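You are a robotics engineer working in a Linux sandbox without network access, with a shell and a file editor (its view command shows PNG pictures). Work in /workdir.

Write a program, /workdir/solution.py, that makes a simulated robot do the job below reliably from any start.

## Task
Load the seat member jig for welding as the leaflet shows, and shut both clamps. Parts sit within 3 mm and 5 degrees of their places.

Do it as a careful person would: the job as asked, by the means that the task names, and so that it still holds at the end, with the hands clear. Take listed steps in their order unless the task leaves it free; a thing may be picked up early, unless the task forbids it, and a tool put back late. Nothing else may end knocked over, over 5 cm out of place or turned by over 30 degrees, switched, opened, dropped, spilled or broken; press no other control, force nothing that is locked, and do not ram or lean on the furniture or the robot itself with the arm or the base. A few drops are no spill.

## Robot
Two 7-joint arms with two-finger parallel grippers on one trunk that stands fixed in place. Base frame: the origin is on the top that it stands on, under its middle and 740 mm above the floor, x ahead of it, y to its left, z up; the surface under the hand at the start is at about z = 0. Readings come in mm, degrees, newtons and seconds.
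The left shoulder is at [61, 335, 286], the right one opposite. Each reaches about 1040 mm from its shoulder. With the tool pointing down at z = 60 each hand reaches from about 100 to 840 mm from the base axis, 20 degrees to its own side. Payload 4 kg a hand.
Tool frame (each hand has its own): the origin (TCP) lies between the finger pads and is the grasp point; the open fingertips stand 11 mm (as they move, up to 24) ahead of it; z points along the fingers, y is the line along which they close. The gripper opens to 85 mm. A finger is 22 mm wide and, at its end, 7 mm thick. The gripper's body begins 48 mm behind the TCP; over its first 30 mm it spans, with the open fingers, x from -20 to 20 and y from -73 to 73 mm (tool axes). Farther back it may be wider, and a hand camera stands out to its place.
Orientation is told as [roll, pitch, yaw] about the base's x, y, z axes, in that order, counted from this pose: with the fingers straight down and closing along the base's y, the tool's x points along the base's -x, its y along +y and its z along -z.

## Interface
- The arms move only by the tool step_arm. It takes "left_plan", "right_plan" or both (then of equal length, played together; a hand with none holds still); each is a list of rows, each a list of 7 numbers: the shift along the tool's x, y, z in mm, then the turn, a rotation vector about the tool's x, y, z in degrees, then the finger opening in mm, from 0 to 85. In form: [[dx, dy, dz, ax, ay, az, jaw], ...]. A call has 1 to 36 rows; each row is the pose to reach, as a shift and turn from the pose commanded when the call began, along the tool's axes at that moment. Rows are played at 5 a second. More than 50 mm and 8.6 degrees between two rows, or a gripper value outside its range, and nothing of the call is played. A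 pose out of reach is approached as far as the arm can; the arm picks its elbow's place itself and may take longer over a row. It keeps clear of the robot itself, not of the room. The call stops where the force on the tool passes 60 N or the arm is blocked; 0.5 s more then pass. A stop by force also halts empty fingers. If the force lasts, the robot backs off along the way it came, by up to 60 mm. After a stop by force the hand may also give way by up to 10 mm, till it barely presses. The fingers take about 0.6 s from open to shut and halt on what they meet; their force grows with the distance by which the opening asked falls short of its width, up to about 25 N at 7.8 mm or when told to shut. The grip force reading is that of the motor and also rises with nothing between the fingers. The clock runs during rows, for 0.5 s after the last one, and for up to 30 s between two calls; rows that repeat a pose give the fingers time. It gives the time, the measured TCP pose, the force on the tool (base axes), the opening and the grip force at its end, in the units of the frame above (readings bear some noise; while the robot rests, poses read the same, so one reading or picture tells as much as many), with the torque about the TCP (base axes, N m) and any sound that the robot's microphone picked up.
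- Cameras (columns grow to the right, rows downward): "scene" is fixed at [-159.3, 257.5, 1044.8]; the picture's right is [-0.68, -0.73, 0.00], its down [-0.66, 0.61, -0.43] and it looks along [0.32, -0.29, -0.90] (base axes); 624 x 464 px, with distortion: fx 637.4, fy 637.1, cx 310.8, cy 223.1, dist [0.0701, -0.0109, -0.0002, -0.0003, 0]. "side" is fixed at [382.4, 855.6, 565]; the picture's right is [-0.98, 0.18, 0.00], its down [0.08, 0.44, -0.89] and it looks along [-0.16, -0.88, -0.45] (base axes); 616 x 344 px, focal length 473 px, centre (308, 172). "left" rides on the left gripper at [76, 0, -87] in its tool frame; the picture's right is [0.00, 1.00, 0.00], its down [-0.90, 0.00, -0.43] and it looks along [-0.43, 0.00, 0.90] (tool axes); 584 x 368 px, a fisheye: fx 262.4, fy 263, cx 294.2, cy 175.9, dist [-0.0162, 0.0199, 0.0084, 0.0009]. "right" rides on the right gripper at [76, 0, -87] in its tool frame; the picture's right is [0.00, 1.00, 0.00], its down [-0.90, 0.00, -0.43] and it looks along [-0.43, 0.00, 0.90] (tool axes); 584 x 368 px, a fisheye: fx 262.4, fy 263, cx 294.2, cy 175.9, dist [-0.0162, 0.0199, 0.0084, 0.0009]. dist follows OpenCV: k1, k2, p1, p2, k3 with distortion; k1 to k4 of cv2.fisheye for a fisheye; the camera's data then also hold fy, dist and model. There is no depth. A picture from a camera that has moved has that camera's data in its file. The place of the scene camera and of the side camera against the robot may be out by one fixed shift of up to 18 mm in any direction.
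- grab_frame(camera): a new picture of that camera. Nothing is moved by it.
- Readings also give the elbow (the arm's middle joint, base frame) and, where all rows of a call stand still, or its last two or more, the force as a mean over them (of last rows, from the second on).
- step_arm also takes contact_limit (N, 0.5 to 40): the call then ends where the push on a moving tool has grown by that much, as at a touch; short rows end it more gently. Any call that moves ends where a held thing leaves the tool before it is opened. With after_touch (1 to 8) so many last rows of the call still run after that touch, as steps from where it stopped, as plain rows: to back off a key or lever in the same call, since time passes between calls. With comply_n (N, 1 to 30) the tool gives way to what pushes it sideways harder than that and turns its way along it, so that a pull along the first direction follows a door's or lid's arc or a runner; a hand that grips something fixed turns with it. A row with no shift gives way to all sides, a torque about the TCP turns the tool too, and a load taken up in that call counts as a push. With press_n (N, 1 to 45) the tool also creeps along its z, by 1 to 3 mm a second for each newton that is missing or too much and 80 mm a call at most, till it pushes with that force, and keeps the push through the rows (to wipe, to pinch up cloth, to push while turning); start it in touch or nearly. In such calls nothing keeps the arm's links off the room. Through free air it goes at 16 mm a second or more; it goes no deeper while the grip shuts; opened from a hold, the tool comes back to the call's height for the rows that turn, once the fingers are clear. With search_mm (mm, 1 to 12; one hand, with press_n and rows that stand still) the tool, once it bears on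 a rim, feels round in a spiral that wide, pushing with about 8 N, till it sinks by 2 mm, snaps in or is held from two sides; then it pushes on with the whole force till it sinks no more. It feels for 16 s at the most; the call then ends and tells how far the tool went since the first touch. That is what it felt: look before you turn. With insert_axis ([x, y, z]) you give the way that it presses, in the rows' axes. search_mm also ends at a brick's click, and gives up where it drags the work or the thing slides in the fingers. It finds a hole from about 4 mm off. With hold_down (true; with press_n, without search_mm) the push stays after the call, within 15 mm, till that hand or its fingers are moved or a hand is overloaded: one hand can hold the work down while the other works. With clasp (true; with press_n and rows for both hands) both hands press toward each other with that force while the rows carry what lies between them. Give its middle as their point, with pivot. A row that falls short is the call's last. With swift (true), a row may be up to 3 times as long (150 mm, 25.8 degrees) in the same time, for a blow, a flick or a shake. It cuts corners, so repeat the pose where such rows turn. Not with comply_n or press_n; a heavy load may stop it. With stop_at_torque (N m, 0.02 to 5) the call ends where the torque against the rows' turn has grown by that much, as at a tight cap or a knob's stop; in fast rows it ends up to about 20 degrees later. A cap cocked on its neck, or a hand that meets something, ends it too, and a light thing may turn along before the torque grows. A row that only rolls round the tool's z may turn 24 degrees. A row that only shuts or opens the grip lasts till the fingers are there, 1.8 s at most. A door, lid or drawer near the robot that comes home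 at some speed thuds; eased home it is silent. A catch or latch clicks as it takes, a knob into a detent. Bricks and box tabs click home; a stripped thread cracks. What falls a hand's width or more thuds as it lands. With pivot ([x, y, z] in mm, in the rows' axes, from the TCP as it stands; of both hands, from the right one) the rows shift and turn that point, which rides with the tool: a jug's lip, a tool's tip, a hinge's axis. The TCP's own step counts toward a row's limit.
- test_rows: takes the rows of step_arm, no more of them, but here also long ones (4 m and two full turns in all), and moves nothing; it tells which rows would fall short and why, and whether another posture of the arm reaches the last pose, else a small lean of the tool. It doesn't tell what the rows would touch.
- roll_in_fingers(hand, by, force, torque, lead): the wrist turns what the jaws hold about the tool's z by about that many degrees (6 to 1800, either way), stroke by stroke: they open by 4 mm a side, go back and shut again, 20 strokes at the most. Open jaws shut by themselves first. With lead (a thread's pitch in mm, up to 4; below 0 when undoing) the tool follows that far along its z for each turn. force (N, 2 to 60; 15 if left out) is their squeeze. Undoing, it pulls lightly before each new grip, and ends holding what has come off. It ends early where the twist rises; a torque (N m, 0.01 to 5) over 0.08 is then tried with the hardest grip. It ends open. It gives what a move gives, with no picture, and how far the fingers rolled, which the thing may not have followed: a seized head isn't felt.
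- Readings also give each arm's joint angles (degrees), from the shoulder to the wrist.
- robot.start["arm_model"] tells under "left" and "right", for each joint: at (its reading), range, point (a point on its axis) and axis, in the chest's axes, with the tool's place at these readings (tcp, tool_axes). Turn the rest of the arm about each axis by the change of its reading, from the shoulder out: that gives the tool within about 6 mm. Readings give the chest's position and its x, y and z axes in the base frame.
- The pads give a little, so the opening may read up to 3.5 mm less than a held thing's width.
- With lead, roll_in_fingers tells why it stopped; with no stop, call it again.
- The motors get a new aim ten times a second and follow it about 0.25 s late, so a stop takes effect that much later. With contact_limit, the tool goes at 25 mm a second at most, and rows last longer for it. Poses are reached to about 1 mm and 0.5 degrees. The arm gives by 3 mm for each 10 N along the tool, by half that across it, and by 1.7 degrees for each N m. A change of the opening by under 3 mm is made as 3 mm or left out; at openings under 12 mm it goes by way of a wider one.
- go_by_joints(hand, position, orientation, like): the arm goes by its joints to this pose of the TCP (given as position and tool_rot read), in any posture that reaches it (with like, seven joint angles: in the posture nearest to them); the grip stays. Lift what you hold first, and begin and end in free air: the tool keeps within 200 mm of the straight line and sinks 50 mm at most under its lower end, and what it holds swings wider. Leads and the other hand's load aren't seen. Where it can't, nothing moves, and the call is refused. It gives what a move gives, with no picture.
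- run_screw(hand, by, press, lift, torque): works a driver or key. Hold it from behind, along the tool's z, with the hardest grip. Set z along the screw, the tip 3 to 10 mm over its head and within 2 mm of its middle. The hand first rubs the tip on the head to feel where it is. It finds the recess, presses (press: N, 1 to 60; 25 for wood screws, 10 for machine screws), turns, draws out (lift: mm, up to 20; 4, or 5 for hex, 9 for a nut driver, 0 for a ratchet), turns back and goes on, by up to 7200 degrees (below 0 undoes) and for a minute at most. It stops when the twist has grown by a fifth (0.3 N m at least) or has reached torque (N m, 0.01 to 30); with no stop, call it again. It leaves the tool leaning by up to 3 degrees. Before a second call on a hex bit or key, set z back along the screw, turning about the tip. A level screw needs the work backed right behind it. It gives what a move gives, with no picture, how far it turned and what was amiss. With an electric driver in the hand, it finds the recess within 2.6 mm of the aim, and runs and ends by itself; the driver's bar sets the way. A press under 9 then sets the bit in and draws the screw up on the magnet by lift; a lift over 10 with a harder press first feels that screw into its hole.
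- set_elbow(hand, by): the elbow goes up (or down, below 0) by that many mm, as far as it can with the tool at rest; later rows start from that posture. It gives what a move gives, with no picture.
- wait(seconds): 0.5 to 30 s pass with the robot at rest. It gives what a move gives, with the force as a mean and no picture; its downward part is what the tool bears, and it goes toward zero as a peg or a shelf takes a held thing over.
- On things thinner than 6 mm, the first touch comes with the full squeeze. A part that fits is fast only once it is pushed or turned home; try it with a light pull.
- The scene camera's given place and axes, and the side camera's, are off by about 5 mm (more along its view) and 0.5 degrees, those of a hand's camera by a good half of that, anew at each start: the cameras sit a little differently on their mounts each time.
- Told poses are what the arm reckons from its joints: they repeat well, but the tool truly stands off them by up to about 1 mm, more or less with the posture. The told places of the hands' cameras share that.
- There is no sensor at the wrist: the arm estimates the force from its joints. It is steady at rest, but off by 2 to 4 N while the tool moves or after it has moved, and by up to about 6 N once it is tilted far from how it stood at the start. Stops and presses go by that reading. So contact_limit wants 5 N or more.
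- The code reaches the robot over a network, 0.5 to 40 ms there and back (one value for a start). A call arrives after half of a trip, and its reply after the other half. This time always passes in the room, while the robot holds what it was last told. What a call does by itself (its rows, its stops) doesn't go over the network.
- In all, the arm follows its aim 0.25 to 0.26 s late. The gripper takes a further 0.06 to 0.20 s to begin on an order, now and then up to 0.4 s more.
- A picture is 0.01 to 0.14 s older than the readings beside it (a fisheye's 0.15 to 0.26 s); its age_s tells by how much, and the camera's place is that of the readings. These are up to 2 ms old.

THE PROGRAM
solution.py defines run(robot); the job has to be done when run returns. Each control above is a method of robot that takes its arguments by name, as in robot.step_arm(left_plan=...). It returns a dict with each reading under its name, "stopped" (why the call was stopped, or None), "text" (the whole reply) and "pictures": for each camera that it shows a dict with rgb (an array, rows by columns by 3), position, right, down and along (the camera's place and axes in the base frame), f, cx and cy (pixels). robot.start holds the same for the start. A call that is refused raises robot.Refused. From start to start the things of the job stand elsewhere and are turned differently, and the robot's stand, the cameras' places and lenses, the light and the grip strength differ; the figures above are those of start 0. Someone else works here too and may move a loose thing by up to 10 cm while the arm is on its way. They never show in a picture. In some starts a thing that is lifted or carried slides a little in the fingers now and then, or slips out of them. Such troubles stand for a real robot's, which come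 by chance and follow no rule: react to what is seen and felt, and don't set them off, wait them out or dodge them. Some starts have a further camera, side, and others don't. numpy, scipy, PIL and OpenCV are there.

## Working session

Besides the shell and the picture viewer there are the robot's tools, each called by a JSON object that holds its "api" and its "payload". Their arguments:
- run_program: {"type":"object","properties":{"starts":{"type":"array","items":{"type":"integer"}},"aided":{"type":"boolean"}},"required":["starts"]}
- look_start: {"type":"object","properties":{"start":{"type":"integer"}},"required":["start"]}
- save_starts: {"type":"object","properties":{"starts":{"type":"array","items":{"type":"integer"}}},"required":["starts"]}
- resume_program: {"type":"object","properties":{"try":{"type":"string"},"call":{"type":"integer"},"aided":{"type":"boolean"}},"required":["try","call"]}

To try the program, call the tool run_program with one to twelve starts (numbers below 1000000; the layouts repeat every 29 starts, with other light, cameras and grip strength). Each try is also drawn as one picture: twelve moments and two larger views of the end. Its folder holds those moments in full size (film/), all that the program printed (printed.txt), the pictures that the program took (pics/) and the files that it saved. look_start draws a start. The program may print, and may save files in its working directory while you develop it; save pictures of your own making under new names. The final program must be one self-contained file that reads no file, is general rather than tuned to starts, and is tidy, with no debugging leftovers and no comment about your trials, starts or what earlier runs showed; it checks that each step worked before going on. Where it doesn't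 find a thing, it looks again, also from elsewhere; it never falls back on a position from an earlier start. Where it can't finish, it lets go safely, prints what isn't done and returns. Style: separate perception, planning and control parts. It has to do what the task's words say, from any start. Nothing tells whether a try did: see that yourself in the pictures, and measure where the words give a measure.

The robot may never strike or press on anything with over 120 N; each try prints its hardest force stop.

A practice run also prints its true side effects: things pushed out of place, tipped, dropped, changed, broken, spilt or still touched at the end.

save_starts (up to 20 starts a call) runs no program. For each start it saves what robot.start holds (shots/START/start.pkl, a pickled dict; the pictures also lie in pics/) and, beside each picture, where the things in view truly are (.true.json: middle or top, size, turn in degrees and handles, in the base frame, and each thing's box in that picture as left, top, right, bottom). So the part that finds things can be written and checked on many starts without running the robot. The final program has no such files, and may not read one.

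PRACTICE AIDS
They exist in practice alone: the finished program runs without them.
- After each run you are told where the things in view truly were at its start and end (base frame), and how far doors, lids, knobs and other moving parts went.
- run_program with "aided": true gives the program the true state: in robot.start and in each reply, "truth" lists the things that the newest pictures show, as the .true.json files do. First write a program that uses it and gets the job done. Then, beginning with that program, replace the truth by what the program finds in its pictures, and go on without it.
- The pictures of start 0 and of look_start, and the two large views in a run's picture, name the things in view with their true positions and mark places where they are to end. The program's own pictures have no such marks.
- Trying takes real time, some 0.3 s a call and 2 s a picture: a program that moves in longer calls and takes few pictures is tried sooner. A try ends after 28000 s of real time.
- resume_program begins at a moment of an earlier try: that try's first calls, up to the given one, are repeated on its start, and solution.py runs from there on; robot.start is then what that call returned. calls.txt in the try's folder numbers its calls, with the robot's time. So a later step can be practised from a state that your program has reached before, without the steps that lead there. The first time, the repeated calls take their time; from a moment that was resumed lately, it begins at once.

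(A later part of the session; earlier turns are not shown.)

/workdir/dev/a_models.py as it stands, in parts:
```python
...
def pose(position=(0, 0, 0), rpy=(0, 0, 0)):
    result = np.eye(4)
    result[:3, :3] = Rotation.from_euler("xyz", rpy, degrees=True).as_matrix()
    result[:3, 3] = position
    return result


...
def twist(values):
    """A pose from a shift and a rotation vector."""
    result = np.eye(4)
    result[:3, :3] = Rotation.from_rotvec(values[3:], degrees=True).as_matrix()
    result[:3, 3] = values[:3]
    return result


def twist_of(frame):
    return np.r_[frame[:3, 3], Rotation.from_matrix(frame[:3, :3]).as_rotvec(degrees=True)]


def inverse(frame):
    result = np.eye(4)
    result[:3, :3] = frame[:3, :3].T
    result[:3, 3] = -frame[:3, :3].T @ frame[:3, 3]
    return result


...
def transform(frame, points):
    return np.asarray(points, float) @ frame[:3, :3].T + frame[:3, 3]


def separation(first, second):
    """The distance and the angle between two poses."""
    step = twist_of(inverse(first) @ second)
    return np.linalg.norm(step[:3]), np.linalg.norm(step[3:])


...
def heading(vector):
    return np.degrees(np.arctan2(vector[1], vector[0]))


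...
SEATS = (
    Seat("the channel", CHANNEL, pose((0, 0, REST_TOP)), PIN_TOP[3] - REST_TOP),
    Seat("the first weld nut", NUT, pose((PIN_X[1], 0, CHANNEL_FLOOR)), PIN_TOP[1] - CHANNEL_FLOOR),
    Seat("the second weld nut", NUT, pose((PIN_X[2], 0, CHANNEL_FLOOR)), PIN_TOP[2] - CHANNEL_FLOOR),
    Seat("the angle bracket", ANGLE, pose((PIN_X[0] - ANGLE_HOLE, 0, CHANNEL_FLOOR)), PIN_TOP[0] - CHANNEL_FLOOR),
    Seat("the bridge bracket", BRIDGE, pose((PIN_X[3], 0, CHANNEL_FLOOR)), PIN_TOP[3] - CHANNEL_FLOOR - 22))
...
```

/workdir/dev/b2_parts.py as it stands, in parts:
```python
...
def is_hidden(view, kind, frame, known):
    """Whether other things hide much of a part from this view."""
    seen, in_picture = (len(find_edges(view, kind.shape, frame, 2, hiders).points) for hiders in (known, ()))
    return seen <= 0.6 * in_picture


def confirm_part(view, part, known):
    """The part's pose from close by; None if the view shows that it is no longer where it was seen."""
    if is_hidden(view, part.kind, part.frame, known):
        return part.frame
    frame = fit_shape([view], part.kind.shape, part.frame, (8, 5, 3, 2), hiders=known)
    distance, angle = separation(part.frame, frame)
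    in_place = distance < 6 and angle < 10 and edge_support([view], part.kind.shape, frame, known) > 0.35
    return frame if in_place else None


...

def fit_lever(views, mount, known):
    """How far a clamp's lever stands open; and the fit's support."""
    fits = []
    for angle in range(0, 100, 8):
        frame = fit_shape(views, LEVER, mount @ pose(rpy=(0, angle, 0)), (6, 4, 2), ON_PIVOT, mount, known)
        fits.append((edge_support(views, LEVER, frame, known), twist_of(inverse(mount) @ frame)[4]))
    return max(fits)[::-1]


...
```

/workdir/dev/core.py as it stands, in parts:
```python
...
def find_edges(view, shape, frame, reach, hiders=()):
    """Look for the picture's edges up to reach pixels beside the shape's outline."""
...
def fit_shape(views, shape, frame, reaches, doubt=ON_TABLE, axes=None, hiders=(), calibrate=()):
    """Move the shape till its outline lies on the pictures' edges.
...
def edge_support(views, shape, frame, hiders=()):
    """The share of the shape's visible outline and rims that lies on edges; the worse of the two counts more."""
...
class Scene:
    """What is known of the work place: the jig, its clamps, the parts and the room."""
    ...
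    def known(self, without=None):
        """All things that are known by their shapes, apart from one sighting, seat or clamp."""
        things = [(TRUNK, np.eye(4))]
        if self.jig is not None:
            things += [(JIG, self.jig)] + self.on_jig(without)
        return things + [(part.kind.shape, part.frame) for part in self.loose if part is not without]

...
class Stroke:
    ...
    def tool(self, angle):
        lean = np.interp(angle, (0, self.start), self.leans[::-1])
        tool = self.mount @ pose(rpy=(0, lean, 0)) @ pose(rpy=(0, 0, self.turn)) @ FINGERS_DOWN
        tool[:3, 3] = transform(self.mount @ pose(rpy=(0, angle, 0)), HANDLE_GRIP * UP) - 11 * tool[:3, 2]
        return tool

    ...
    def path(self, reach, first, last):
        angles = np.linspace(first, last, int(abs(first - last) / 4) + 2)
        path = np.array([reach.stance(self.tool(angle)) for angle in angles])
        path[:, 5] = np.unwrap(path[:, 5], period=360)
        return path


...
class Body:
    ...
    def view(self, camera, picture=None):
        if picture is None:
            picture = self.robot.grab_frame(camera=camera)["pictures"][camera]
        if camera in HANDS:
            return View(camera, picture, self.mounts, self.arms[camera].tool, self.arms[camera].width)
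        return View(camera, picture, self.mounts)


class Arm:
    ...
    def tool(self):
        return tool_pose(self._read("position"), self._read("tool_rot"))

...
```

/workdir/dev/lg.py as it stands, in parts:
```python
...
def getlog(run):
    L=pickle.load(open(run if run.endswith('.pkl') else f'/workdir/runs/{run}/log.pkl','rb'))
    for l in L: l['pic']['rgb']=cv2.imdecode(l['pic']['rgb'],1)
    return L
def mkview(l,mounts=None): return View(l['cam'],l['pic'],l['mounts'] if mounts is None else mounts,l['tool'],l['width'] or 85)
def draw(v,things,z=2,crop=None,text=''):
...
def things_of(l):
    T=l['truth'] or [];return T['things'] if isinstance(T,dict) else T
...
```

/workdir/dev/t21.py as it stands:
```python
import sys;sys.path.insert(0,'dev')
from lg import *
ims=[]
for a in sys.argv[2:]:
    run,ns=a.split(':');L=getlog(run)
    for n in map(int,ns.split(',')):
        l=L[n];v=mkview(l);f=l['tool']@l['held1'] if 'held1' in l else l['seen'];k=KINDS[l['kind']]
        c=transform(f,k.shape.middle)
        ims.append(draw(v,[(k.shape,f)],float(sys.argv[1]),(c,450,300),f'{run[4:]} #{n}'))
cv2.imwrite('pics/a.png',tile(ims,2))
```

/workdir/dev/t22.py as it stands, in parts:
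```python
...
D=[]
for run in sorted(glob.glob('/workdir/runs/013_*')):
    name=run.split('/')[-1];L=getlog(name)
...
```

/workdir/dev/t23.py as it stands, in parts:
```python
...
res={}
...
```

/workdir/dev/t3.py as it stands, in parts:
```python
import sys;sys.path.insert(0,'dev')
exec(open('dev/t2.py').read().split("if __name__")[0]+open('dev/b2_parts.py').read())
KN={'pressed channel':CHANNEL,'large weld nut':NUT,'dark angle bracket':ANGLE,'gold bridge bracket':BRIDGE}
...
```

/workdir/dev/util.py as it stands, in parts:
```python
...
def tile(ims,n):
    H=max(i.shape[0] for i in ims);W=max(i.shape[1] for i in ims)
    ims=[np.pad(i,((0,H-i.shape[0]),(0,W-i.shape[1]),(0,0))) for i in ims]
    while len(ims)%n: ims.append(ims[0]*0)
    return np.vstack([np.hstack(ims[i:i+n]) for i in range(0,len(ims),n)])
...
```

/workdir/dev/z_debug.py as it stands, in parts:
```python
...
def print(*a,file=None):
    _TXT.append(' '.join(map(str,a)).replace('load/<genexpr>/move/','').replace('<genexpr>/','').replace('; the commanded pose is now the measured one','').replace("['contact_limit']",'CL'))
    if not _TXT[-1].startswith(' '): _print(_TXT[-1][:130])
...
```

```bash
cd /workdir && awk '/confirm bridge/{f=1} f' runs/013_start10/debug.txt | cut -c1-230 | head -30; python - <<'EOF'
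import sys;sys.path.insert(0,'dev')
from lg import *
L=getlog('013_start10');ims=[]
for n in range(41,len(L)):
    P=[t for t in things_of(L[n]) if 'bridge' in t['name']]
    print(n,L[n]['tag'],P[:1] if n<45 else '')
    if P and len(ims)<6: ims.append(draw(mkview(L[n]),[],3,(np.array(P[0]['centre']),300,220),f'#{n}'))
cv2.imwrite('pics/a.png',tile(ims,3))
EOF
```

```text
  #39 confirm bridge bracket [ 0.3  1.6 -0.  -0.   0.   0.3] 0.7
  t=319 take/line_to/_pl left CL [ 134.7 -239.6   41.9] [   0.1  -24.1 -176.4] F [ 0.8  1.4 -1.3] w 70.4 
  #40 gripped bridge bracket [-0.1 -0.6  0.   0.   0.  -0.1] true-est [ 0.9 -0.1  0.7] tilt 0
  t=329 deliver/go/travel/_pl left [] [ 172.6 -130.   100. ] [  0.2  -4.3 119.7] F [-0.5  0.4  0.2] w 32.8 stopped in row 14 (left hand): the held thing left the tool
the left hand was stopped on its way: stopped in row 14 (left hand): the held thing left the tool
  #42 loose: []
   LACKING bridge bracket {((149.0, -109.0, 21.0), 22)}
  unreachable load/search/look_round/look_at/go left [ 116. -153.  129.    0.  -30.   15.]
  unreachable load/search/look_round/look_at/go left [ 116. -153.  129.    0.  -30.   15.]
  unreachable load/search/look_round/look_at/go left [ 116. -153.  129.    0.  -30.   15.]
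  unreachable load/search/look_round/look_at/go left [ 116. -153.  129.    0.  -30.   15.]
  unreachable load/search/look_round/look_at/go left [ 116. -153.  129.    0.  -30.   15.]
  unreachable load/search/look_round/look_at/go left [ 116. -153.  129.    0.  -30.   15.]
  #44 loose: []
   LACKING bridge bracket {((149.0, -109.0, 21.0), 22)}
  #50 loose: []
   LACKING bridge bracket {((149.0, -109.0, 21.0), 22)}
 Traceback (most recent call last):
  File "solution.py", line 1955, in run
    try: _run(robot)
         ~~~~^^^^^^^
  File "solution.py", line 1864, in run
    job.load(seat)
    ~~~~~~~~^^^^^^
  File "solution.py", line 1810, in load
    raise Setback(f"{seat.name} couldn't be loaded")
<run_path>.Setback: the bridge bracket couldn't be loaded

<run_path>.Setback: the bridge bracket couldn't be loaded
cpu 54
41 load/search/look_round/look_at [{'name': 'gold bridge bracket', 'centre': [177.0, -149.0, 21.0], 'size': [96.0, 51.0, 25.0], 'yaw': -123.0, 'tilt': 22, 'foot_top_z': [0.0, 42.0]}]
42 load/search/look_round/look_at [{'name': 'gold bridge bracket', 'centre': [177.0, -149.0, 21.0], 'size': [96.0, 51.0, 25.0], 'yaw': -123.0, 'tilt': 22, 'foot_top_z': [0.0, 42.0]}]
43 load/search/look_round/look_at [{'name': 'gold bridge bracket', 'centre': [177.0, -149.0, 21.0], 'size': [96.0, 51.0, 25.0], 'yaw': -123.0, 'tilt': 22, 'foot_top_z': [0.0, 42.0]}]
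44 load/search/look_round/look_at [{'name': 'gold bridge bracket', 'centre': [177.0, -149.0, 21.0], 'size': [96.0, 51.0, 25.0], 'yaw': -123.0, 'tilt': 22, 'foot_top_z': [0.0, 42.0]}]
45 load/search/survey/<genexpr>/look_at 
46 load/search/survey/<genexpr>/look_at 
47 load/search/survey/<genexpr>/look_at 
48 load/search/survey/<genexpr>/look_at 
49 load/search/survey/<genexpr>/look_at 
50 load/search/survey/<genexpr>/look_at 
```

View /workdir/pics/a.png

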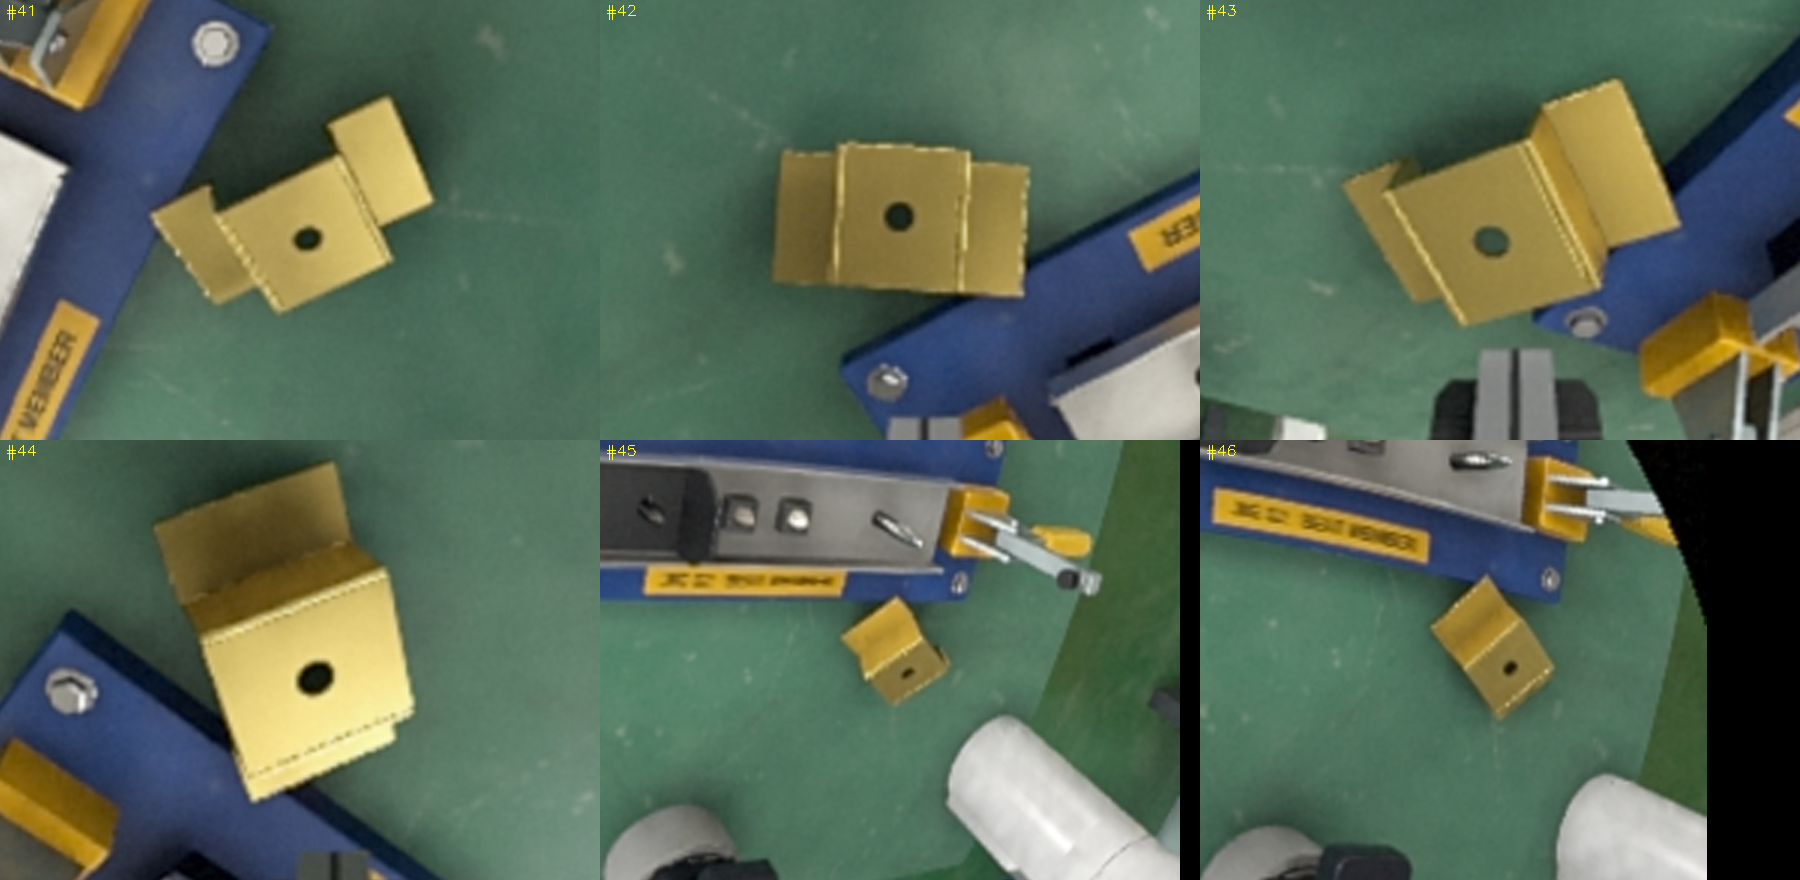

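```bash
cd /workdir && grep -B3 -A4 -h "left the tool\|left the fingers" runs/012_*/printed.txt runs/013_*/debug.txt runs/011_*/printed.txt 2>/dev/null | grep -v "^the\|confirm\|unreach" | grep "gripped\|left the\|loose\|^--\|LACK" | cut -c1-190; ls runs | tr '\n' ' '
```

```text
  #25 gripped angle bracket [-0.3 -0.   0.  -0.  -0.  -0.3] 0.64 true-est [ 0.2 -1.2  0.3] tilt 0
  t=246 load/<genexpr>/move/deliver/go/travel left [] [322.  127.3  96.6] [  0.   15.1 109. ] F [-1.5 -0.4 -0.1] w 23.2 stopped in row 4 (left hand): the held thing left the tool; the comman
  #27 loose: [('bridg', (0, 0, 0), [271.0, -123.0], 0.6), ('angle', (0, 0, 0), [-309.0, -102.0], 0.79)]
  #29 gripped angle bracket [0.1 0.3 0.  0.  0.  0. ] 0.76 true-est [-1.7 -1.2  0.3] tilt 0
--
  t=444 shut/swing/pull left ['contact_limit'] [295.9 275.  145. ] [   0.    0. -135.] F [ 1.  -0.1 -1.5] w 0.0 stopped in row 4 (left hand): the held thing left the tool; the commanded pose
--
  t=450 shut/swing/pull left ['contact_limit'] [ 283.5 -203.7  142. ] [-0.1 -2.6 89.8] F [-0.3 -0.6  0.3] w 0.0 stopped in row 6 (left hand): the held thing left the tool; the commanded pose
--
  t=352 shut/swing/pull left ['contact_limit'] [573.9 553.2 144.1] [   0.    -2.3 -135. ] F [0.5 1.5 0.4] w 0.0 stopped in row 4 (left hand): the held thing left the tool; the commanded pose
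--
  #24 gripped weld nut [ 0.  -0.5  0.  -0.  -0.  -0. ] true-est [-2.2  0.7  0.5] tilt 0
  t=179 deliver/go/travel/_pl right [] [230.4  52.4  99.5] [  0.2   0.2 -20.4] F [1.1 0.8 1.5] w 0.0 stopped in row 5 (right hand): the held thing left the tool
  #26 loose: [('bridg', (0, 0, 0), [240.0, -153.0], 0.69), ('angle', (0, 0, 0), [-369.0, -98.0], 0.61), ('weld ', (0, 0, 0), [-88.0, -83.0], 0.71)]
  #28 gripped weld nut NONE true-est [-82.  -25.    0.5] tilt 0
--
  #40 gripped bridge bracket [-0.1 -0.6  0.   0.   0.  -0.1] true-est [ 0.9 -0.1  0.7] tilt 0
  t=329 deliver/go/travel/_pl left [] [ 172.6 -130.   100. ] [  0.2  -4.3 119.7] F [-0.5  0.4  0.2] w 32.8 stopped in row 14 (left hand): the held thing left the tool
  #42 loose: []
   LACKING bridge bracket {((149.0, -109.0, 21.0), 22)}
--
  t=289 shut/swing/pull/_pl left CL [571.6 552.6 145.5] [   0.1   -2.1 -134.8] F [-0.1  1.  -0.8] w 0.0 stopped in row 5 (left hand): the held thing left the tool heard: click
--
  t=332 shut/swing/pull/_pl right CL [284.3 196.2 144.9] [  0.   -2.2 -89.7] F [ 1.   0.5 -0.4] w 0.0 stopped in row 5 (right hand): the held thing left the tool heard: click
  t=372 shut/swing/pull/_pl left CL [ 284.1 -202.7  142.2] [-0.1 -2.7 89.8] F [-1.  -0.6  0.6] w 0.0 stopped in row 6 (left hand): the held thing left the tool heard: click
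--
  t=383 shut/swing/pull/_pl left CL [578.1 555.6 142.2] [   0.1   -2.8 -135.4] F [1.1 0.8 1. ] w 0.0 stopped in row 6 (left hand): the held thing left the tool heard: click
--
  t=141 load/take/line_to right [] [ 84.1 199.3  70.5] [ 0.   0.2 -5. ] F [ 0.4 -1.9 -0.3] w 0.0 stopped in row 5 (right hand): the held thing left the tool; the commanded pose is now the me
--
  t=431 shut right ['contact_limit'] [286.3 199.7 149.6] [  0.   -2.6 -90. ] F [ 1.2 -0.1  1.3] w 0.0 stopped in row 5 (right hand): the held thing left the tool; the commanded pose is now t
--
  t=134 load/insert/go/travel left [] [403.6 297.8  92.6] [ -0.1   0.  103.6] F [-0.3 -1.7  1.2] w 0.0 stopped in row 10 (left hand): the held thing left the tool; the commanded pose is now 
004_start0 005_start1 006_start1 007_start0 007_start1 008_start12 008_start13 008_start2 008_start21 008_start25 008_start28 008_start3 008_start4 009_start1 010_start1 011_start13 011_start2 012_start3 012_start5 012_start6 012_start7 012_start8 012_start9 013_start1 013_start10 013_start11 013_start12 013_start14 013_start15 013_start16 013_start17 013_start18 013_start2 013_start4 013_start7 
```

```bash
cd /workdir && cat dev/c1_routes.py
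```

```text
# =============================================================================
# Planning: reach, clearance, routes, viewpoints and grasps
# =============================================================================
# A stance is a tool's position and orientation as six numbers. Its yaw isn't wrapped,
# so it also tells how far the wrist is wound. A path is an array of stances.

def tools_along(path):
    tools = np.tile(np.eye(4), (len(path), 1, 1))
    tools[:, :3, :3] = Rotation.from_euler("xyz", path[:, 3:], degrees=True).as_matrix()
    tools[:, :3, 3] = path[:, :3]
    return tools @ FINGERS_DOWN


def subdivide(path, mm, degrees):
    """The same path in steps of at most this length and angle."""
    pieces = [path[:1]]
    for a, b in zip(path, path[1:]):
        count = max(np.linalg.norm(b[:3] - a[:3]) / mm, np.linalg.norm(b[3:] - a[3:]) / degrees)
        pieces.append(np.linspace(a, b, int(np.ceil(count)) + 1)[1:])
    return np.vstack(pieces)


LINK_RADIUS = 52.0
HAND_BALLS = np.array([(0, -42, -50, 32), (0, 42, -50, 32), (82, 0, -100, 28), (50, 0, -160, 55), (0, 0, -250, 48)])


class Reach:
    """An arm's proportions, and what it reaches with its elbow up."""

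    def __init__(self, start, hand):
        model = start["arm_model"][hand]
        points = np.array(start["chest position"]) + np.array(model["point"]) @ np.array(start["chest axes"])
        self.shoulder = np.r_[points[0, :2], points[1, 2]]
        self.upper_arm = np.linalg.norm(points[3] - points[1])
        self.forearm = np.linalg.norm(points[5] - points[3])
        self.hand_length = np.linalg.norm(np.subtract(model["tcp"], model["point"][5]))
        self.roll_sense = np.sign(np.array(model["axis"][6]) @ np.array(model["tool_axes"][2]))
        self.outward = np.sign(self.shoulder[1])

    def stance(self, tool, wrist_angle=0.0):
        """The tool's stance with the wrist's last joint as near as can be to wrist_angle."""
        wrist = tool[:3, 3] - self.hand_length * tool[:3, 2]
        natural = heading(wrist - self.shoulder) + 180 - self.roll_sense * wrist_angle
        roll, pitch, yaw = tool_rpy(tool)
        return np.r_[tool[:3, 3], roll, pitch, natural + wrap(yaw - natural)]

    def posture(self, tools):
        """For each tool pose: the elbow, the wrist, how far it is wound, and the degrees to spare."""
        along = tools[:, :3, 2]
        wrist = tools[:, :3, 3] - self.hand_length * along
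        span = np.linalg.norm(wrist - self.shoulder, axis=1)
        toward = unit(wrist - self.shoulder)
        sideways = unit(np.cross(UP, toward))
        foot = (span ** 2 + self.upper_arm ** 2 - self.forearm ** 2) / (2 * span)
        rise = np.sqrt(np.maximum(self.upper_arm ** 2 - foot ** 2, 0))
        elbow = self.shoulder + foot[:, None] * toward + rise[:, None] * np.cross(toward, sideways)
        lower = unit(wrist - elbow)
        angle = lambda a, b: np.degrees(np.arccos(np.clip(np.sum(a * b, 1), -1, 1)))
        bend, flex = angle(unit(elbow - self.shoulder), lower), angle(lower, along)
        hinge = unit(np.cross(lower, along))
        hinge *= np.where(np.sum(hinge * sideways, 1) < 0, -1, 1)[:, None]
        ahead = -tools[:, :3, 0]
        wound = np.degrees(np.arctan2(np.sum(ahead * hinge, 1), -np.sum(ahead * np.cross(along, hinge), 1)))
        spare = np.min([143 - bend, bend - 15, 112 - flex, flex - 8, 163 - abs(wound),
                        self._own_clearance(tools, elbow) / 2], 0)
        return elbow, wrist, wound, np.where(span < self.upper_arm + self.forearm, spare, -90)

    def _own_clearance(self, tools, elbow):
        """How clear the hand stays of its own upper arm and of the column under its shoulder."""
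        balls = np.einsum("nij,kj->kni", tools[:, :3], np.insert(HAND_BALLS[:, :3], 3, 1, 1)) - self.shoulder
        gaps = []
        for link in (elbow - self.shoulder, -self.shoulder[2] * UP):
            share = np.clip(np.sum(balls * link, -1) / np.sum(link * link, -1), 0, 1)
            gaps.append(np.linalg.norm(balls - share[..., None] * link, axis=2) - HAND_BALLS[:, 3:])
        return np.min(gaps, (0, 1)) - LINK_RADIUS

    def spare(self, *tools):
        return self.posture(np.array(tools))[3].min()

    def can_follow(self, path):
        """Whether the whole path is in reach, apart from a beginning that leads into it."""
        _, _, wound, spare = self.posture(tools_along(subdivide(path, 20, 6)))
        first = np.argmax(spare > 0)
        return bool(first < 6 and np.all(spare[first:] > 0) and np.all(abs(np.diff(wound[first:])) < 250))

    def lookout(self, azimuth, radius=450):
        """A pose high above the table, at this angle from straight ahead."""
        return tool_pose(np.r_[self.shoulder[:2], 380] + radius * direction(azimuth), (0, 0, azimuth + 180))

    def parked(self):
        """Where the hand waits, off to its own side, while the other one works."""
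        return self.lookout(70 * self.outward, 330)


@lru_cache(maxsize=None)
def gripper_points(opening):
    """Points on the gripper, and the clearance that each should keep."""
    points, margins = [], []
    for solid, margin in gripper_solids(opening):
        spacing = 4.0 if margin <= 1 else 2.2 * margin
        lower, upper = np.split(solid.corners, 2)
        middle = Solid(np.vstack([lower + (upper - lower) * k for k in (0.33, 0.67)]))
        points.append(np.vstack([solid.edge_points(spacing), middle.edge_points(2 * spacing)]))
        margins.append(np.full(len(points[-1]), margin))
    points, unique = np.unique(np.vstack(points).round(1), axis=0, return_index=True)
    return points, np.concatenate(margins)[unique]


@dataclass(frozen=True, eq=False)
class Load:
    """A held part: its kind, the faces by which it is held, and its pose in the tool's frame."""
    kind: Kind
    grip: Grip
    held: np.ndarray

    @property
    def margin(self):
        """The room that it needs on its way, in case it tips in the fingers."""
        return 9 + 0.1 * self.kind.shape.radius


class Space:
    """The room and the things known by their shapes, for telling how clear a hand stays."""

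    def __init__(self, room, things):
        self.room, self.things = room, things

    def adding(self, shape, frame):
        return Space(self.room, self.things + [(shape, frame)])

    def distance(self, points, within=25.0):
        result = self.room.distance(points) - 3
        for shape, frame in self.things:
            result = np.minimum(result, shape.distance(transform(inverse(frame), points), within))
        return result

    def hand_clearance(self, tools, opening):
        points, margins = gripper_points(round(opening))
        placed = np.vstack([transform(tool, points) for tool in tools])
        margins = np.tile(margins, len(tools))
        over_table = (placed[:, 2] - margins).min()
        return float((self.distance(placed) - margins).min() if over_table > 0 else over_table - 2)

    def forearm_clearance(self, reach, tools):
        elbow, wrist, _, _ = reach.posture(np.array(tools))
        return float(self.distance(np.linspace(wrist, elbow, 12).reshape(-1, 3), 80.0).min() - LINK_RADIUS)

    def load_clearance(self, tools, load):
        points = transform(load.held, load.kind.shape.points[::3])
        placed = np.vstack([transform(tool, points) for tool in tools])
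        return float(min(self.distance(placed).min(), placed[:, 2].min()))

    def in_sight(self, eye, point):
        """Whether nothing stands between an eye and a point."""
        ray = np.linspace(point + 25 * unit(eye - point), eye, 50)
        return self.distance(ray).min() > 0


def waypoints(reach, start, goal):
    """The stances that a route may pass: its ends, above its ends, and round the arm's shoulder."""
    levels = (100, 150, 210, 330)
    stances = [np.r_[end[:2], z, end[3:]] for end in (start, goal) for z in levels if z > end[2] + 10]
    for radius, azimuth, z in itertools.product((320, 450, 580), range(-100, 101, 25), levels):
        place = np.r_[reach.shoulder[:2], z] + radius * direction(azimuth)
        stances += [np.r_[place, turn] for turn in (start[3:], goal[3:], (0, 0, azimuth + 180))]
    stances = np.array(stances)
    return np.vstack([start, goal, stances[reach.posture(tools_along(stances))[3] > 6]])


def routes(reach, space, start, goal, opening, load=None):
    """Clear ways from one stance to another, the shortest first; a load is carried low."""
    def clearance(path):
        tools = tools_along(subdivide(path, 15, 6))
        carried = np.inf if load is None else space.load_clearance(tools, load) - load.margin
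        return min(space.hand_clearance(tools, opening) - 4, space.forearm_clearance(reach, tools), carried)

    stances = waypoints(reach, start, goal)
    at_ends = [min(0.0, clearance(end[None]) - 0.5) for end in (start, goal)]
    steps = stances[:, None] - stances
    lengths = np.linalg.norm(steps[..., :3], axis=2) + 1.5 * np.linalg.norm(steps[..., 3:], axis=2)
    costs = 60 + lengths * (1 if load is None else 1 + (stances[:, None, 2] + stances[:, 2]) / 300)

    @lru_cache(maxsize=None)
    def is_clear(*legs):
        path = stances[list(legs)]
        return reach.can_follow(path) and clearance(path) >= min([0.0] + [at_ends[k] for k in legs if k < 2])

    for _ in range(250):
        totals, before = csgraph.dijkstra(costs, indices=0, return_predecessors=True)
        if np.isinf(totals[1]):
            return
        way = [1]
        while way[0]:
            way.insert(0, before[way[0]])
        blocked = [k for k in way[1:-1] if not is_clear(k)]
        costs[blocked, :] = costs[:, blocked] = np.inf
        if not blocked:
            legs = list(zip(way, way[1:]))
            barred = next((leg for leg in legs if not is_clear(*leg)), None)
            if barred is None:
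                yield stances[way]
            costs[barred or max(legs, key=lambda leg: lengths[leg])] = np.inf


def viewpoints(reach, space, point, distance, now, facing=None, avoid=()):
    """Tool poses from which the hand's camera sees a point from about this far, the handiest first.

    facing asks for a yaw or its opposite; avoid lists eyes that have had their look.
    """
    options = []
    for yaw, tilt, stretch in itertools.product(range(0, 360, 15), (0, -15, 15, -30, 30), (1.0, 1.25, 1.6)):
        tool = tool_pose((0, 0, 0), (0, tilt, yaw))
        tool[:3, 3] = point - tool[:3, :3] @ (45 - 0.15 * stretch * distance, 0, stretch * distance - 87)
        eye = transform(tool, HAND_EYE)
        cost = abs(tilt) / 10 + 6 * (stretch - 1) + abs(reach.stance(tool)[5] - now[5]) / 120
        if facing is not None:
            cost += abs(wrap(2 * (yaw - facing))) / 20
        cost += sum(8 * np.exp(-(np.linalg.norm(eye - other) / 110) ** 2) for other in avoid)
        options.append((cost, tool, eye))
    spare = reach.posture(np.array([tool for _, tool, _ in options]))[3]
    for cost, tool, eye in sorted(itertools.compress(options, spare > 4), key=lambda option: option[0]):
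        if space.hand_clearance([tool], JAW_OPEN) > 8 and (space.in_sight(eye, point) or tool[2, 3] > Room.CEILING):
            yield tool


def calibration_ring(reach, jig, now):
    """Three tool poses over the jig that face different ways, the nearest end first."""
    rings = []
    for along, across in itertools.product(range(-240, 241, 30), (0, -60, -120)):
        point = transform(jig, (along, across, 200))
        yaws = heading(point - reach.shoulder) + np.array([70, 180, 290])
        tools = [tool_pose(point + 20 * direction(yaw), (0, 0, yaw)) for yaw in yaws]
        rings.append((np.hypot(along, across) + 30 * max(0, 8 - reach.spare(*tools)), tools))
    tools = min(rings, key=lambda ring: ring[0])[1]
    return min(tools, tools[::-1], key=lambda order: abs(reach.stance(order[0])[5] - now[5]))
```

```bash
cd /workdir
cat > dev/t25.py <<'EOF'
from lg import *
import glob
for run in sorted(glob.glob('/workdir/runs/013_*')):
    name=run.split('/')[-1];L=getlog(name);out=[]
    for n,l in enumerate(L):
        if l['tag']!='load': continue
        seat=[s for s in SEATS if s.name not in l['seated']][0]
        sc=Scene();sc.jig=l['jig'];sc.clamps=l['clamps'];sc.seated={st:l['seated'][st.name] for st in SEATS if st.name in l['seated']}
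        v=mkview(l);goal=sc.jig@seat.place;known=sc.known();res=[]
        for tw in ((0,0,0,0,0,0),(0,0,6,0,0,0),(0,0,13,0,0,0),(0,0,-6,0,0,0),(0,0,0,12,0,0),(0,0,0,0,0,8)):
            g=goal@twist(np.array(tw,float))
            f=fit_shape([v],seat.kind.shape,g,(4,3,2,2),np.array([.5,.5,.3,.5,.5,5]),hiders=known);d=twist_of(inverse(g)@f)
            res.append(f'{edge_support([v],seat.kind.shape,f,known):.2f}/{np.linalg.norm(d[:3]):.1f}/{np.linalg.norm(d[3:]):.1f}')
        print(name[4:].ljust(7),n,seat.kind.name[:5],len(find_edges(v,seat.kind.shape,goal,2,known).points),' '.join(res))
EOF
cd dev && python t25.py | sort -k3,3 -s | awk '{print}' | cut -c1-110
```

```text
start1  31 angle 195 0.80/0.1/0.5 0.50/0.3/0.5 0.48/0.9/0.5 0.80/0.2/0.6 0.56/0.3/1.1 0.51/0.1/1.2
start10 38 angle 201 0.76/0.5/0.8 0.40/0.4/1.0 0.51/0.8/0.8 0.69/0.3/0.3 0.61/0.7/1.2 0.47/0.1/2.7
start11 27 angle 143 0.73/0.1/0.1 0.53/0.3/0.2 0.56/0.7/0.3 0.84/0.1/0.0 0.68/0.4/0.1 0.71/0.4/6.6
start12 33 angle 144 0.74/0.4/0.1 0.48/0.4/0.4 0.50/0.9/0.6 0.76/0.4/0.3 0.43/0.5/0.2 0.49/0.3/2.7
start14 30 angle 119 0.55/0.1/0.4 0.50/0.4/0.2 0.45/1.0/0.7 0.80/0.1/0.8 0.31/0.1/1.1 0.54/0.1/1.7
start15 30 angle 143 0.72/0.1/0.3 0.49/0.3/0.2 0.52/1.1/0.3 0.75/0.0/0.8 0.39/0.3/0.2 0.51/0.2/1.7
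start16 35 angle 147 0.67/0.2/0.5 0.43/0.3/0.2 0.50/1.2/0.4 0.73/0.1/0.1 0.30/0.3/0.5 0.68/0.2/6.9
start17 27 angle 143 0.68/0.4/0.3 0.45/0.2/0.4 0.39/1.0/0.4 0.75/0.1/0.2 0.49/0.1/0.2 0.50/0.3/1.8
start18 27 angle 144 0.63/0.2/0.3 0.44/0.3/0.2 0.58/0.6/0.2 0.71/0.1/0.1 0.36/0.3/0.5 0.58/0.2/1.0
start2  27 angle 136 0.73/0.4/0.2 0.58/0.1/0.7 0.52/0.7/0.2 0.85/0.1/0.5 0.44/0.1/0.8 0.75/0.3/7.4
start4  30 angle 143 0.83/0.2/0.2 0.63/0.2/0.3 0.54/0.4/0.2 0.81/0.1/0.2 0.81/0.2/0.2 0.62/0.5/5.9
start7  27 angle 148 0.77/0.1/0.4 0.59/0.4/0.3 0.51/0.7/0.4 0.72/0.1/0.1 0.56/0.2/0.1 0.73/0.2/7.3
start1  35 bridg 271 0.79/0.1/0.4 0.42/0.5/0.9 0.28/0.4/1.4 0.20/0.8/1.2 0.51/1.0/0.5 0.62/0.2/6.4
start11 31 bridg 273 0.78/0.6/0.2 0.42/0.9/2.4 0.38/0.9/0.1 0.27/1.1/0.6 0.48/0.6/0.2 0.52/0.5/3.5
start12 37 bridg 268 0.76/0.8/0.5 0.42/1.3/0.3 0.27/0.8/1.7 0.43/0.5/3.3 0.47/1.1/0.4 0.67/0.8/6.0
start14 44 bridg 264 0.69/0.4/0.6 0.41/0.9/1.3 0.46/1.5/0.4 0.41/0.9/0.2 0.49/0.8/0.2 0.69/0.4/6.6
start15 43 bridg 269 0.70/0.1/0.3 0.41/1.3/0.6 0.30/1.2/0.2 0.19/0.7/1.6 0.41/1.1/1.3 0.53/0.7/4.6
start16 40 bridg 267 0.71/0.1/0.1 0.34/0.7/0.4 0.35/0.7/2.7 0.30/1.0/0.8 0.47/1.2/0.8 0.51/0.3/2.9
start17 53 bridg 269 0.60/0.1/0.2 0.35/1.5/0.5 0.24/1.0/0.4 0.13/0.9/0.8 0.42/0.9/2.2 0.69/0.2/7.2
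start18 40 bridg 280 0.68/0.2/0.3 0.44/0.6/2.6 0.39/0.8/0.1 0.50/0.2/1.9 0.57/1.3/1.5 0.44/0.7/2.2
start2  32 bridg 280 0.29/0.2/0.8 0.28/0.2/0.6 0.42/0.5/0.3 0.46/0.6/1.2 0.40/0.5/0.6 0.29/0.6/0.9
start4  34 bridg 253 0.84/0.3/1.0 0.40/0.8/0.5 0.31/0.2/0.2 0.08/0.3/2.2 0.12/1.0/1.9 0.84/0.2/7.2
start7  31 bridg 269 0.71/0.2/0.2 0.43/1.0/2.2 0.29/1.2/0.7 0.20/0.7/1.1 0.40/1.0/0.4 0.74/0.3/7.0
start1  19 chann 368 0.81/0.3/0.2 0.58/0.3/0.4 0.46/0.1/0.1 0.46/0.9/0.4 0.62/0.8/0.6 0.27/0.2/4.0
start10 18 chann 338 0.65/0.5/0.2 0.49/0.9/0.4 0.42/0.4/0.1 0.25/0.5/1.0 0.62/0.7/0.3 0.28/0.3/0.6
start11 15 chann 386 0.81/0.5/0.1 0.54/0.6/1.0 0.50/0.4/0.2 0.43/0.6/0.3 0.66/1.1/0.6 0.26/0.1/0.4
start12 21 chann 392 0.82/0.2/0.2 0.56/0.6/0.2 0.48/0.1/0.2 0.42/0.9/0.4 0.65/1.0/0.3 0.26/0.1/2.9
start14 18 chann 378 0.85/0.3/0.2 0.54/0.8/1.3 0.35/0.2/0.3 0.35/0.4/0.8 0.66/0.5/0.6 0.28/0.0/0.5
start15 18 chann 387 0.88/0.3/0.1 0.58/0.9/0.8 0.41/0.2/0.4 0.36/0.8/0.1 0.68/1.2/0.4 0.32/0.3/3.1
start16 18 chann 334 0.80/0.4/0.2 0.47/1.3/0.1 0.48/0.2/0.2 0.35/0.9/0.1 0.69/0.4/0.3 0.35/0.2/0.5
start17 15 chann 377 0.85/0.3/0.2 0.47/0.6/0.8 0.35/0.1/0.1 0.34/0.2/0.8 0.66/1.3/0.8 0.25/0.1/3.1
start18 15 chann 374 0.90/0.3/0.2 0.55/0.6/0.9 0.42/0.3/0.2 0.39/0.4/0.7 0.60/0.4/0.6 0.28/0.1/0.8
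start2  15 chann 354 0.85/0.3/0.1 0.49/0.5/0.2 0.43/0.1/0.1 0.40/0.9/0.1 0.66/1.5/0.5 0.28/0.0/1.8
start4  18 chann 377 0.77/0.4/0.1 0.55/0.3/0.6 0.43/0.1/0.2 0.36/0.8/0.1 0.69/1.0/0.5 0.26/0.2/2.9
start7  15 chann 393 0.84/0.1/0.1 0.46/0.6/0.6 0.48/0.2/0.1 0.39/1.0/0.3 0.65/1.6/0.4 0.22/0.1/1.1
start1  23 weld  83 0.85/0.2/0.2 0.45/0.5/0.7 0.31/0.2/0.4 0.45/0.3/0.0 0.50/0.3/2.1 0.84/0.2/6.6
start1  27 weld  83 0.75/0.0/0.1 0.48/0.4/0.2 0.42/0.1/0.0 0.36/0.1/0.1 0.53/0.1/0.7 0.75/0.1/6.1
start10 22 weld  83 0.75/0.3/0.3 0.33/0.6/0.9 0.28/0.5/0.4 0.45/0.3/0.1 0.44/0.3/0.5 0.74/0.3/6.3
start10 34 weld  83 0.77/0.1/0.0 0.39/0.5/0.3 0.34/0.1/1.5 0.55/0.3/0.1 0.47/0.1/0.2 0.75/0.1/6.4
start11 19 weld  83 0.75/0.2/0.7 0.51/0.3/0.5 0.46/0.3/0.1 0.49/0.4/0.6 0.49/0.1/0.4 0.75/0.2/6.6
start11 23 weld  83 0.69/0.1/0.4 0.49/0.6/0.6 0.43/0.6/0.1 0.37/0.3/0.5 0.50/0.2/1.1 0.69/0.0/6.1
start12 25 weld  83 0.70/0.2/0.8 0.35/0.4/0.4 0.37/0.2/0.5 0.35/0.1/0.7 0.56/0.5/1.1 0.68/0.2/6.2
start12 29 weld  83 0.71/0.5/0.6 0.39/0.3/2.0 0.34/0.2/0.0 0.45/0.4/1.1 0.73/0.3/2.1 0.68/0.5/6.8
start14 22 weld  83 0.77/0.2/0.0 0.36/0.5/0.6 0.24/0.2/0.4 0.53/0.2/0.4 0.61/0.1/0.7 0.73/0.2/6.4
start14 26 weld  83 0.64/0.3/0.8 0.48/0.3/0.4 0.32/0.1/0.3 0.50/0.2/0.8 0.63/0.2/0.5 0.66/0.3/4.9
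start15 22 weld  83 0.76/0.2/0.4 0.44/0.3/0.5 0.37/0.5/0.4 0.37/0.3/0.4 0.45/0.1/0.2 0.76/0.1/5.3
start15 26 weld  83 0.73/0.2/0.9 0.36/0.2/0.6 0.28/0.5/0.6 0.46/0.3/0.9 0.49/0.2/1.0 0.72/0.2/6.6
start16 22 weld  83 0.72/0.3/0.7 0.49/0.5/1.3 0.24/0.4/1.7 0.55/0.3/0.2 0.52/0.3/1.6 0.70/0.3/5.4
start16 26 weld  80 0.64/0.2/0.1 0.52/0.0/1.0 0.35/0.2/0.9 0.39/0.1/1.1 0.60/0.2/1.3 0.65/0.1/6.0
start17 19 weld  83 0.60/0.1/0.4 0.38/0.5/0.6 0.29/0.4/0.5 0.49/0.2/0.4 0.53/0.2/0.9 0.60/0.2/5.5
start17 23 weld  83 0.65/0.3/0.2 0.41/0.6/0.6 0.32/0.5/0.3 0.45/0.3/0.2 0.50/0.4/0.5 0.65/0.3/5.7
start18 19 weld  83 0.66/0.2/0.0 0.40/0.3/1.2 0.34/0.2/1.0 0.41/0.3/0.0 0.40/0.2/0.5 0.64/0.2/6.1
start18 23 weld  83 0.69/0.2/0.3 0.52/0.2/1.0 0.33/0.3/0.1 0.47/0.3/0.6 0.42/0.2/0.7 0.65/0.1/6.1
start2  19 weld  83 0.69/0.1/0.8 0.43/0.5/1.2 0.44/0.4/1.5 0.41/0.3/0.3 0.42/0.2/0.4 0.68/0.2/4.9
start2  23 weld  83 0.79/0.4/0.1 0.45/0.4/0.1 0.32/0.0/1.8 0.40/0.4/0.6 0.54/0.4/1.4 0.78/0.3/5.5
start4  22 weld  83 0.72/0.2/0.2 0.43/0.6/0.1 0.39/0.3/0.7 0.37/0.3/0.2 0.48/0.1/0.1 0.70/0.2/6.6
start4  26 weld  83 0.69/0.1/0.8 0.49/0.6/0.4 0.21/0.3/0.7 0.45/0.3/0.0 0.50/0.2/1.3 0.68/0.1/5.4
start7  19 weld  83 0.76/0.1/0.5 0.44/0.3/0.7 0.34/0.1/1.0 0.35/0.0/0.1 0.63/0.3/0.4 0.76/0.1/5.9
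start7  23 weld  83 0.80/0.2/1.1 0.43/0.1/1.1 0.28/0.1/1.6 0.44/0.4/0.2 0.54/0.5/1.3 0.79/0.2/4.8
```

```bash
cd /workdir && python - <<'EOF'
p='dev/b2_parts.py';s=open(p).read()
a=s.index('def confirm_part');b=s.index('def fit_lever')
s=s[:a]+'''# How far a part may shift and turn from where it is expected.
AS_SEEN = np.array([1.0, 1.0, 0.3, 1e-3, 1e-3, 3.0])
GRIPPED = np.array([1.0, 0.4, 0.3, 1e-3, 1e-3, 0.7])
IN_FINGERS = np.array([0.5, 0.4, 4.0, 0.7, 2.0, 0.7])
ON_PINS = np.array([0.5, 0.5, 0.3, 0.5, 0.5, 5.0])
ON_PIVOT = np.array([0.3, 0.3, 0.3, 1e-3, 10.0, 1e-3])


def confirm_part(view, part, known):
    """The part's pose from close by; None if the view shows that it is no longer where it was seen."""
    if is_hidden(view, part.kind, part.frame, known):
        return part.frame
    frame = fit_shape([view], part.kind.shape, part.frame, (8, 5, 3, 2), AS_SEEN, hiders=known)
    distance, angle = separation(part.frame, frame)
    in_place = distance < 6 and angle < 10 and edge_support([view], part.kind.shape, frame, known) > 0.35
    return frame if in_place else None


def fit_gripped(view, kind, frame, known):
    """The pose of a part that the fingers have just shut on, where the view shows it."""
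    if is_hidden(view, kind, frame, known):
        return frame
    axes = pose(transform(frame, kind.shape.middle), (0, 0, heading(view.tool[:3, 1]) - 90))
    fitted = fit_shape([view], kind.shape, frame, (7, 4, 3, 2), GRIPPED, axes, known)
    return fitted if edge_support([view], kind.shape, fitted, known) > 0.3 else frame


def fit_held(view, kind, held, known):
    """A held part's pose in the tool's frame, where it may have slid down or tipped; and the fit's support."""
    axes = pose(transform(view.tool, (0, 0, 17)), (0, 0, heading(view.tool[:3, 1]) - 90))
    fits = []
    for drop, tip in itertools.product((0, 4, 8, -4), (0, -8, 8, -16, 16)):
        guess = axes @ twist((0, 0, -drop, 0, tip, 0)) @ inverse(axes) @ view.tool @ held
        frame = fit_shape([view], kind.shape, guess, (6, 4, 3, 2), IN_FINGERS, axes, known)
        fits.append((edge_support([view], kind.shape, frame, known) - 0.07 * np.count_nonzero((drop, tip)), frame))
    support, frame = max(fits, key=lambda fit: fit[0])
    return inverse(view.tool) @ frame, support


def is_placed(frame, goal):
    distance, angle = separation(goal, frame)
    return distance < 3 and angle < 4.5


def seat_support(views, kind, goal, known):
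    """How well the views bear out that a part sits at this goal."""
    frame = fit_shape(views, kind.shape, goal, (4, 3, 2, 2), ON_PINS, hiders=known)
    return edge_support(views, kind.shape, frame, known) if is_placed(frame, goal) else 0.0


'''+s[b:]
open(p,'w').write(s)
EOF
python dev/t21.py 3 013_start10:36,37 ; sed -n '/confirm angle/,/seated angle/p' runs/013_start10/debug.txt | cut -c1-200; sed -n '/confirm/,+3p' runs/013_start1/debug.txt | grep -B2 -A1 NONE | cut -c1-200; grep -A1 -B2 NONE runs/013_start10/debug.txt | cut -c1-200; cat dev/build.sh; cat dev/t14.py
```

```text
  #35 confirm angle bracket [ 0.8  1.5  0.   0.  -0.  -0.3] 0.78
  t=270 take/line_to/_pl right CL [193.1 339.7  56. ] [  -0.2    0.  -172.7] F [0.  0.  0.3] w 26.4 
  #36 gripped angle bracket [ 0.1 -0.8  0.  -0.   0.  -0.1] true-est [-0.8 -0.4  0.2] tilt 1
  #37 held angle bracket change [-0.2  0.1 -0.9  0.1  0.9 -0. ] support 0.8 true-est [-0.5 -0.3 -0.1] tilt 0
  t=285 deliver/line_to/_pl right CL [286.1  69.8 123.4] [ -0.1  -0.6 179.8] F [0.7 0.5 0.3] w 3.2 
  t=288 deliver/line_to/_pl right CL [287.1  70.   94.9] [ -0.2  -0.4 179.8] F [0.7 0.4 4.5] w 3.2 
  #38 seated angle bracket [ 0.5  0.8  0.4  0.2 -0.8 -0.5] 0.76 TRUE true-est [-0.6  0.3  0.5] tilt 0
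  #12 confirm channel [-0.  -0.   0.   0.   0.  -0.1] 0.93
  t=72 take/line_to/_pl left CL [490.7 244.2  21.7] [  -0.1   -0.1 -120.7] F [ 0.5  0.6 -1.2] w 80.5 
  #13 gripped channel NONE true-est [-31.2 -53.8   0.1] tilt 0
the fingers didn't get hold of the channel
  #27 confirm weld nut [-0.4  0.4 -0.   0.   0.   0.7] 0.62
  t=203 load/rearrange/move/take/line_to/_pl right CL [203.6  87.7  26.3] [   0.     0.  -178.3] F [0.8 0.3 1.1] w 48.5 
  #28 gripped weld nut NONE true-est [-82.  -25.    0.5] tilt 0
the fingers didn't get hold of the weld nut
#!/bin/bash
cd /workdir/dev; cat a_models.py b1_views.py b2_parts.py b3_room.py b4_scene.py c1_routes.py c2_grasps.py $(ls c3_*.py 2>/dev/null) d_control.py e_job.py > core.py
cat core.py "$@" > ../solution.py; python -c "import ast;ast.parse(open('../solution.py').read())"; wc -l core.py
import sys;sys.path.insert(0,'dev')
from lg import *
L=getlog('012_start7');sc,R=rebuild(L,20,7);part=[p for p in sc.loose if p.kind is NUT][0]
sc.seated[SEATS[1]]=sc.jig@SEATS[1].place
r=R['left'];sp=sc.space(part);t=time.time()
c,tr=next(transfers(r,sp,part,NUT.twins(sc.jig@SEATS[2].place),SEATS[2].entry,0))
a,b=r.stance(tr.lifted),r.stance(tr.above);a[2]=b[2]=150
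for s in np.linspace(a,b,8):
    T=tools_along(s[None]);print(s,*[np.round(x) for x in r.posture(T)],sp.hand_clearance(T,19),sp.forearm_clearance(r,T))
print(r.can_follow(np.array([a,b])))
a=r.stance(tr.lifted);print(a,r.posture(tools_along(a[None])),r.posture(tr.lifted[None]))
```

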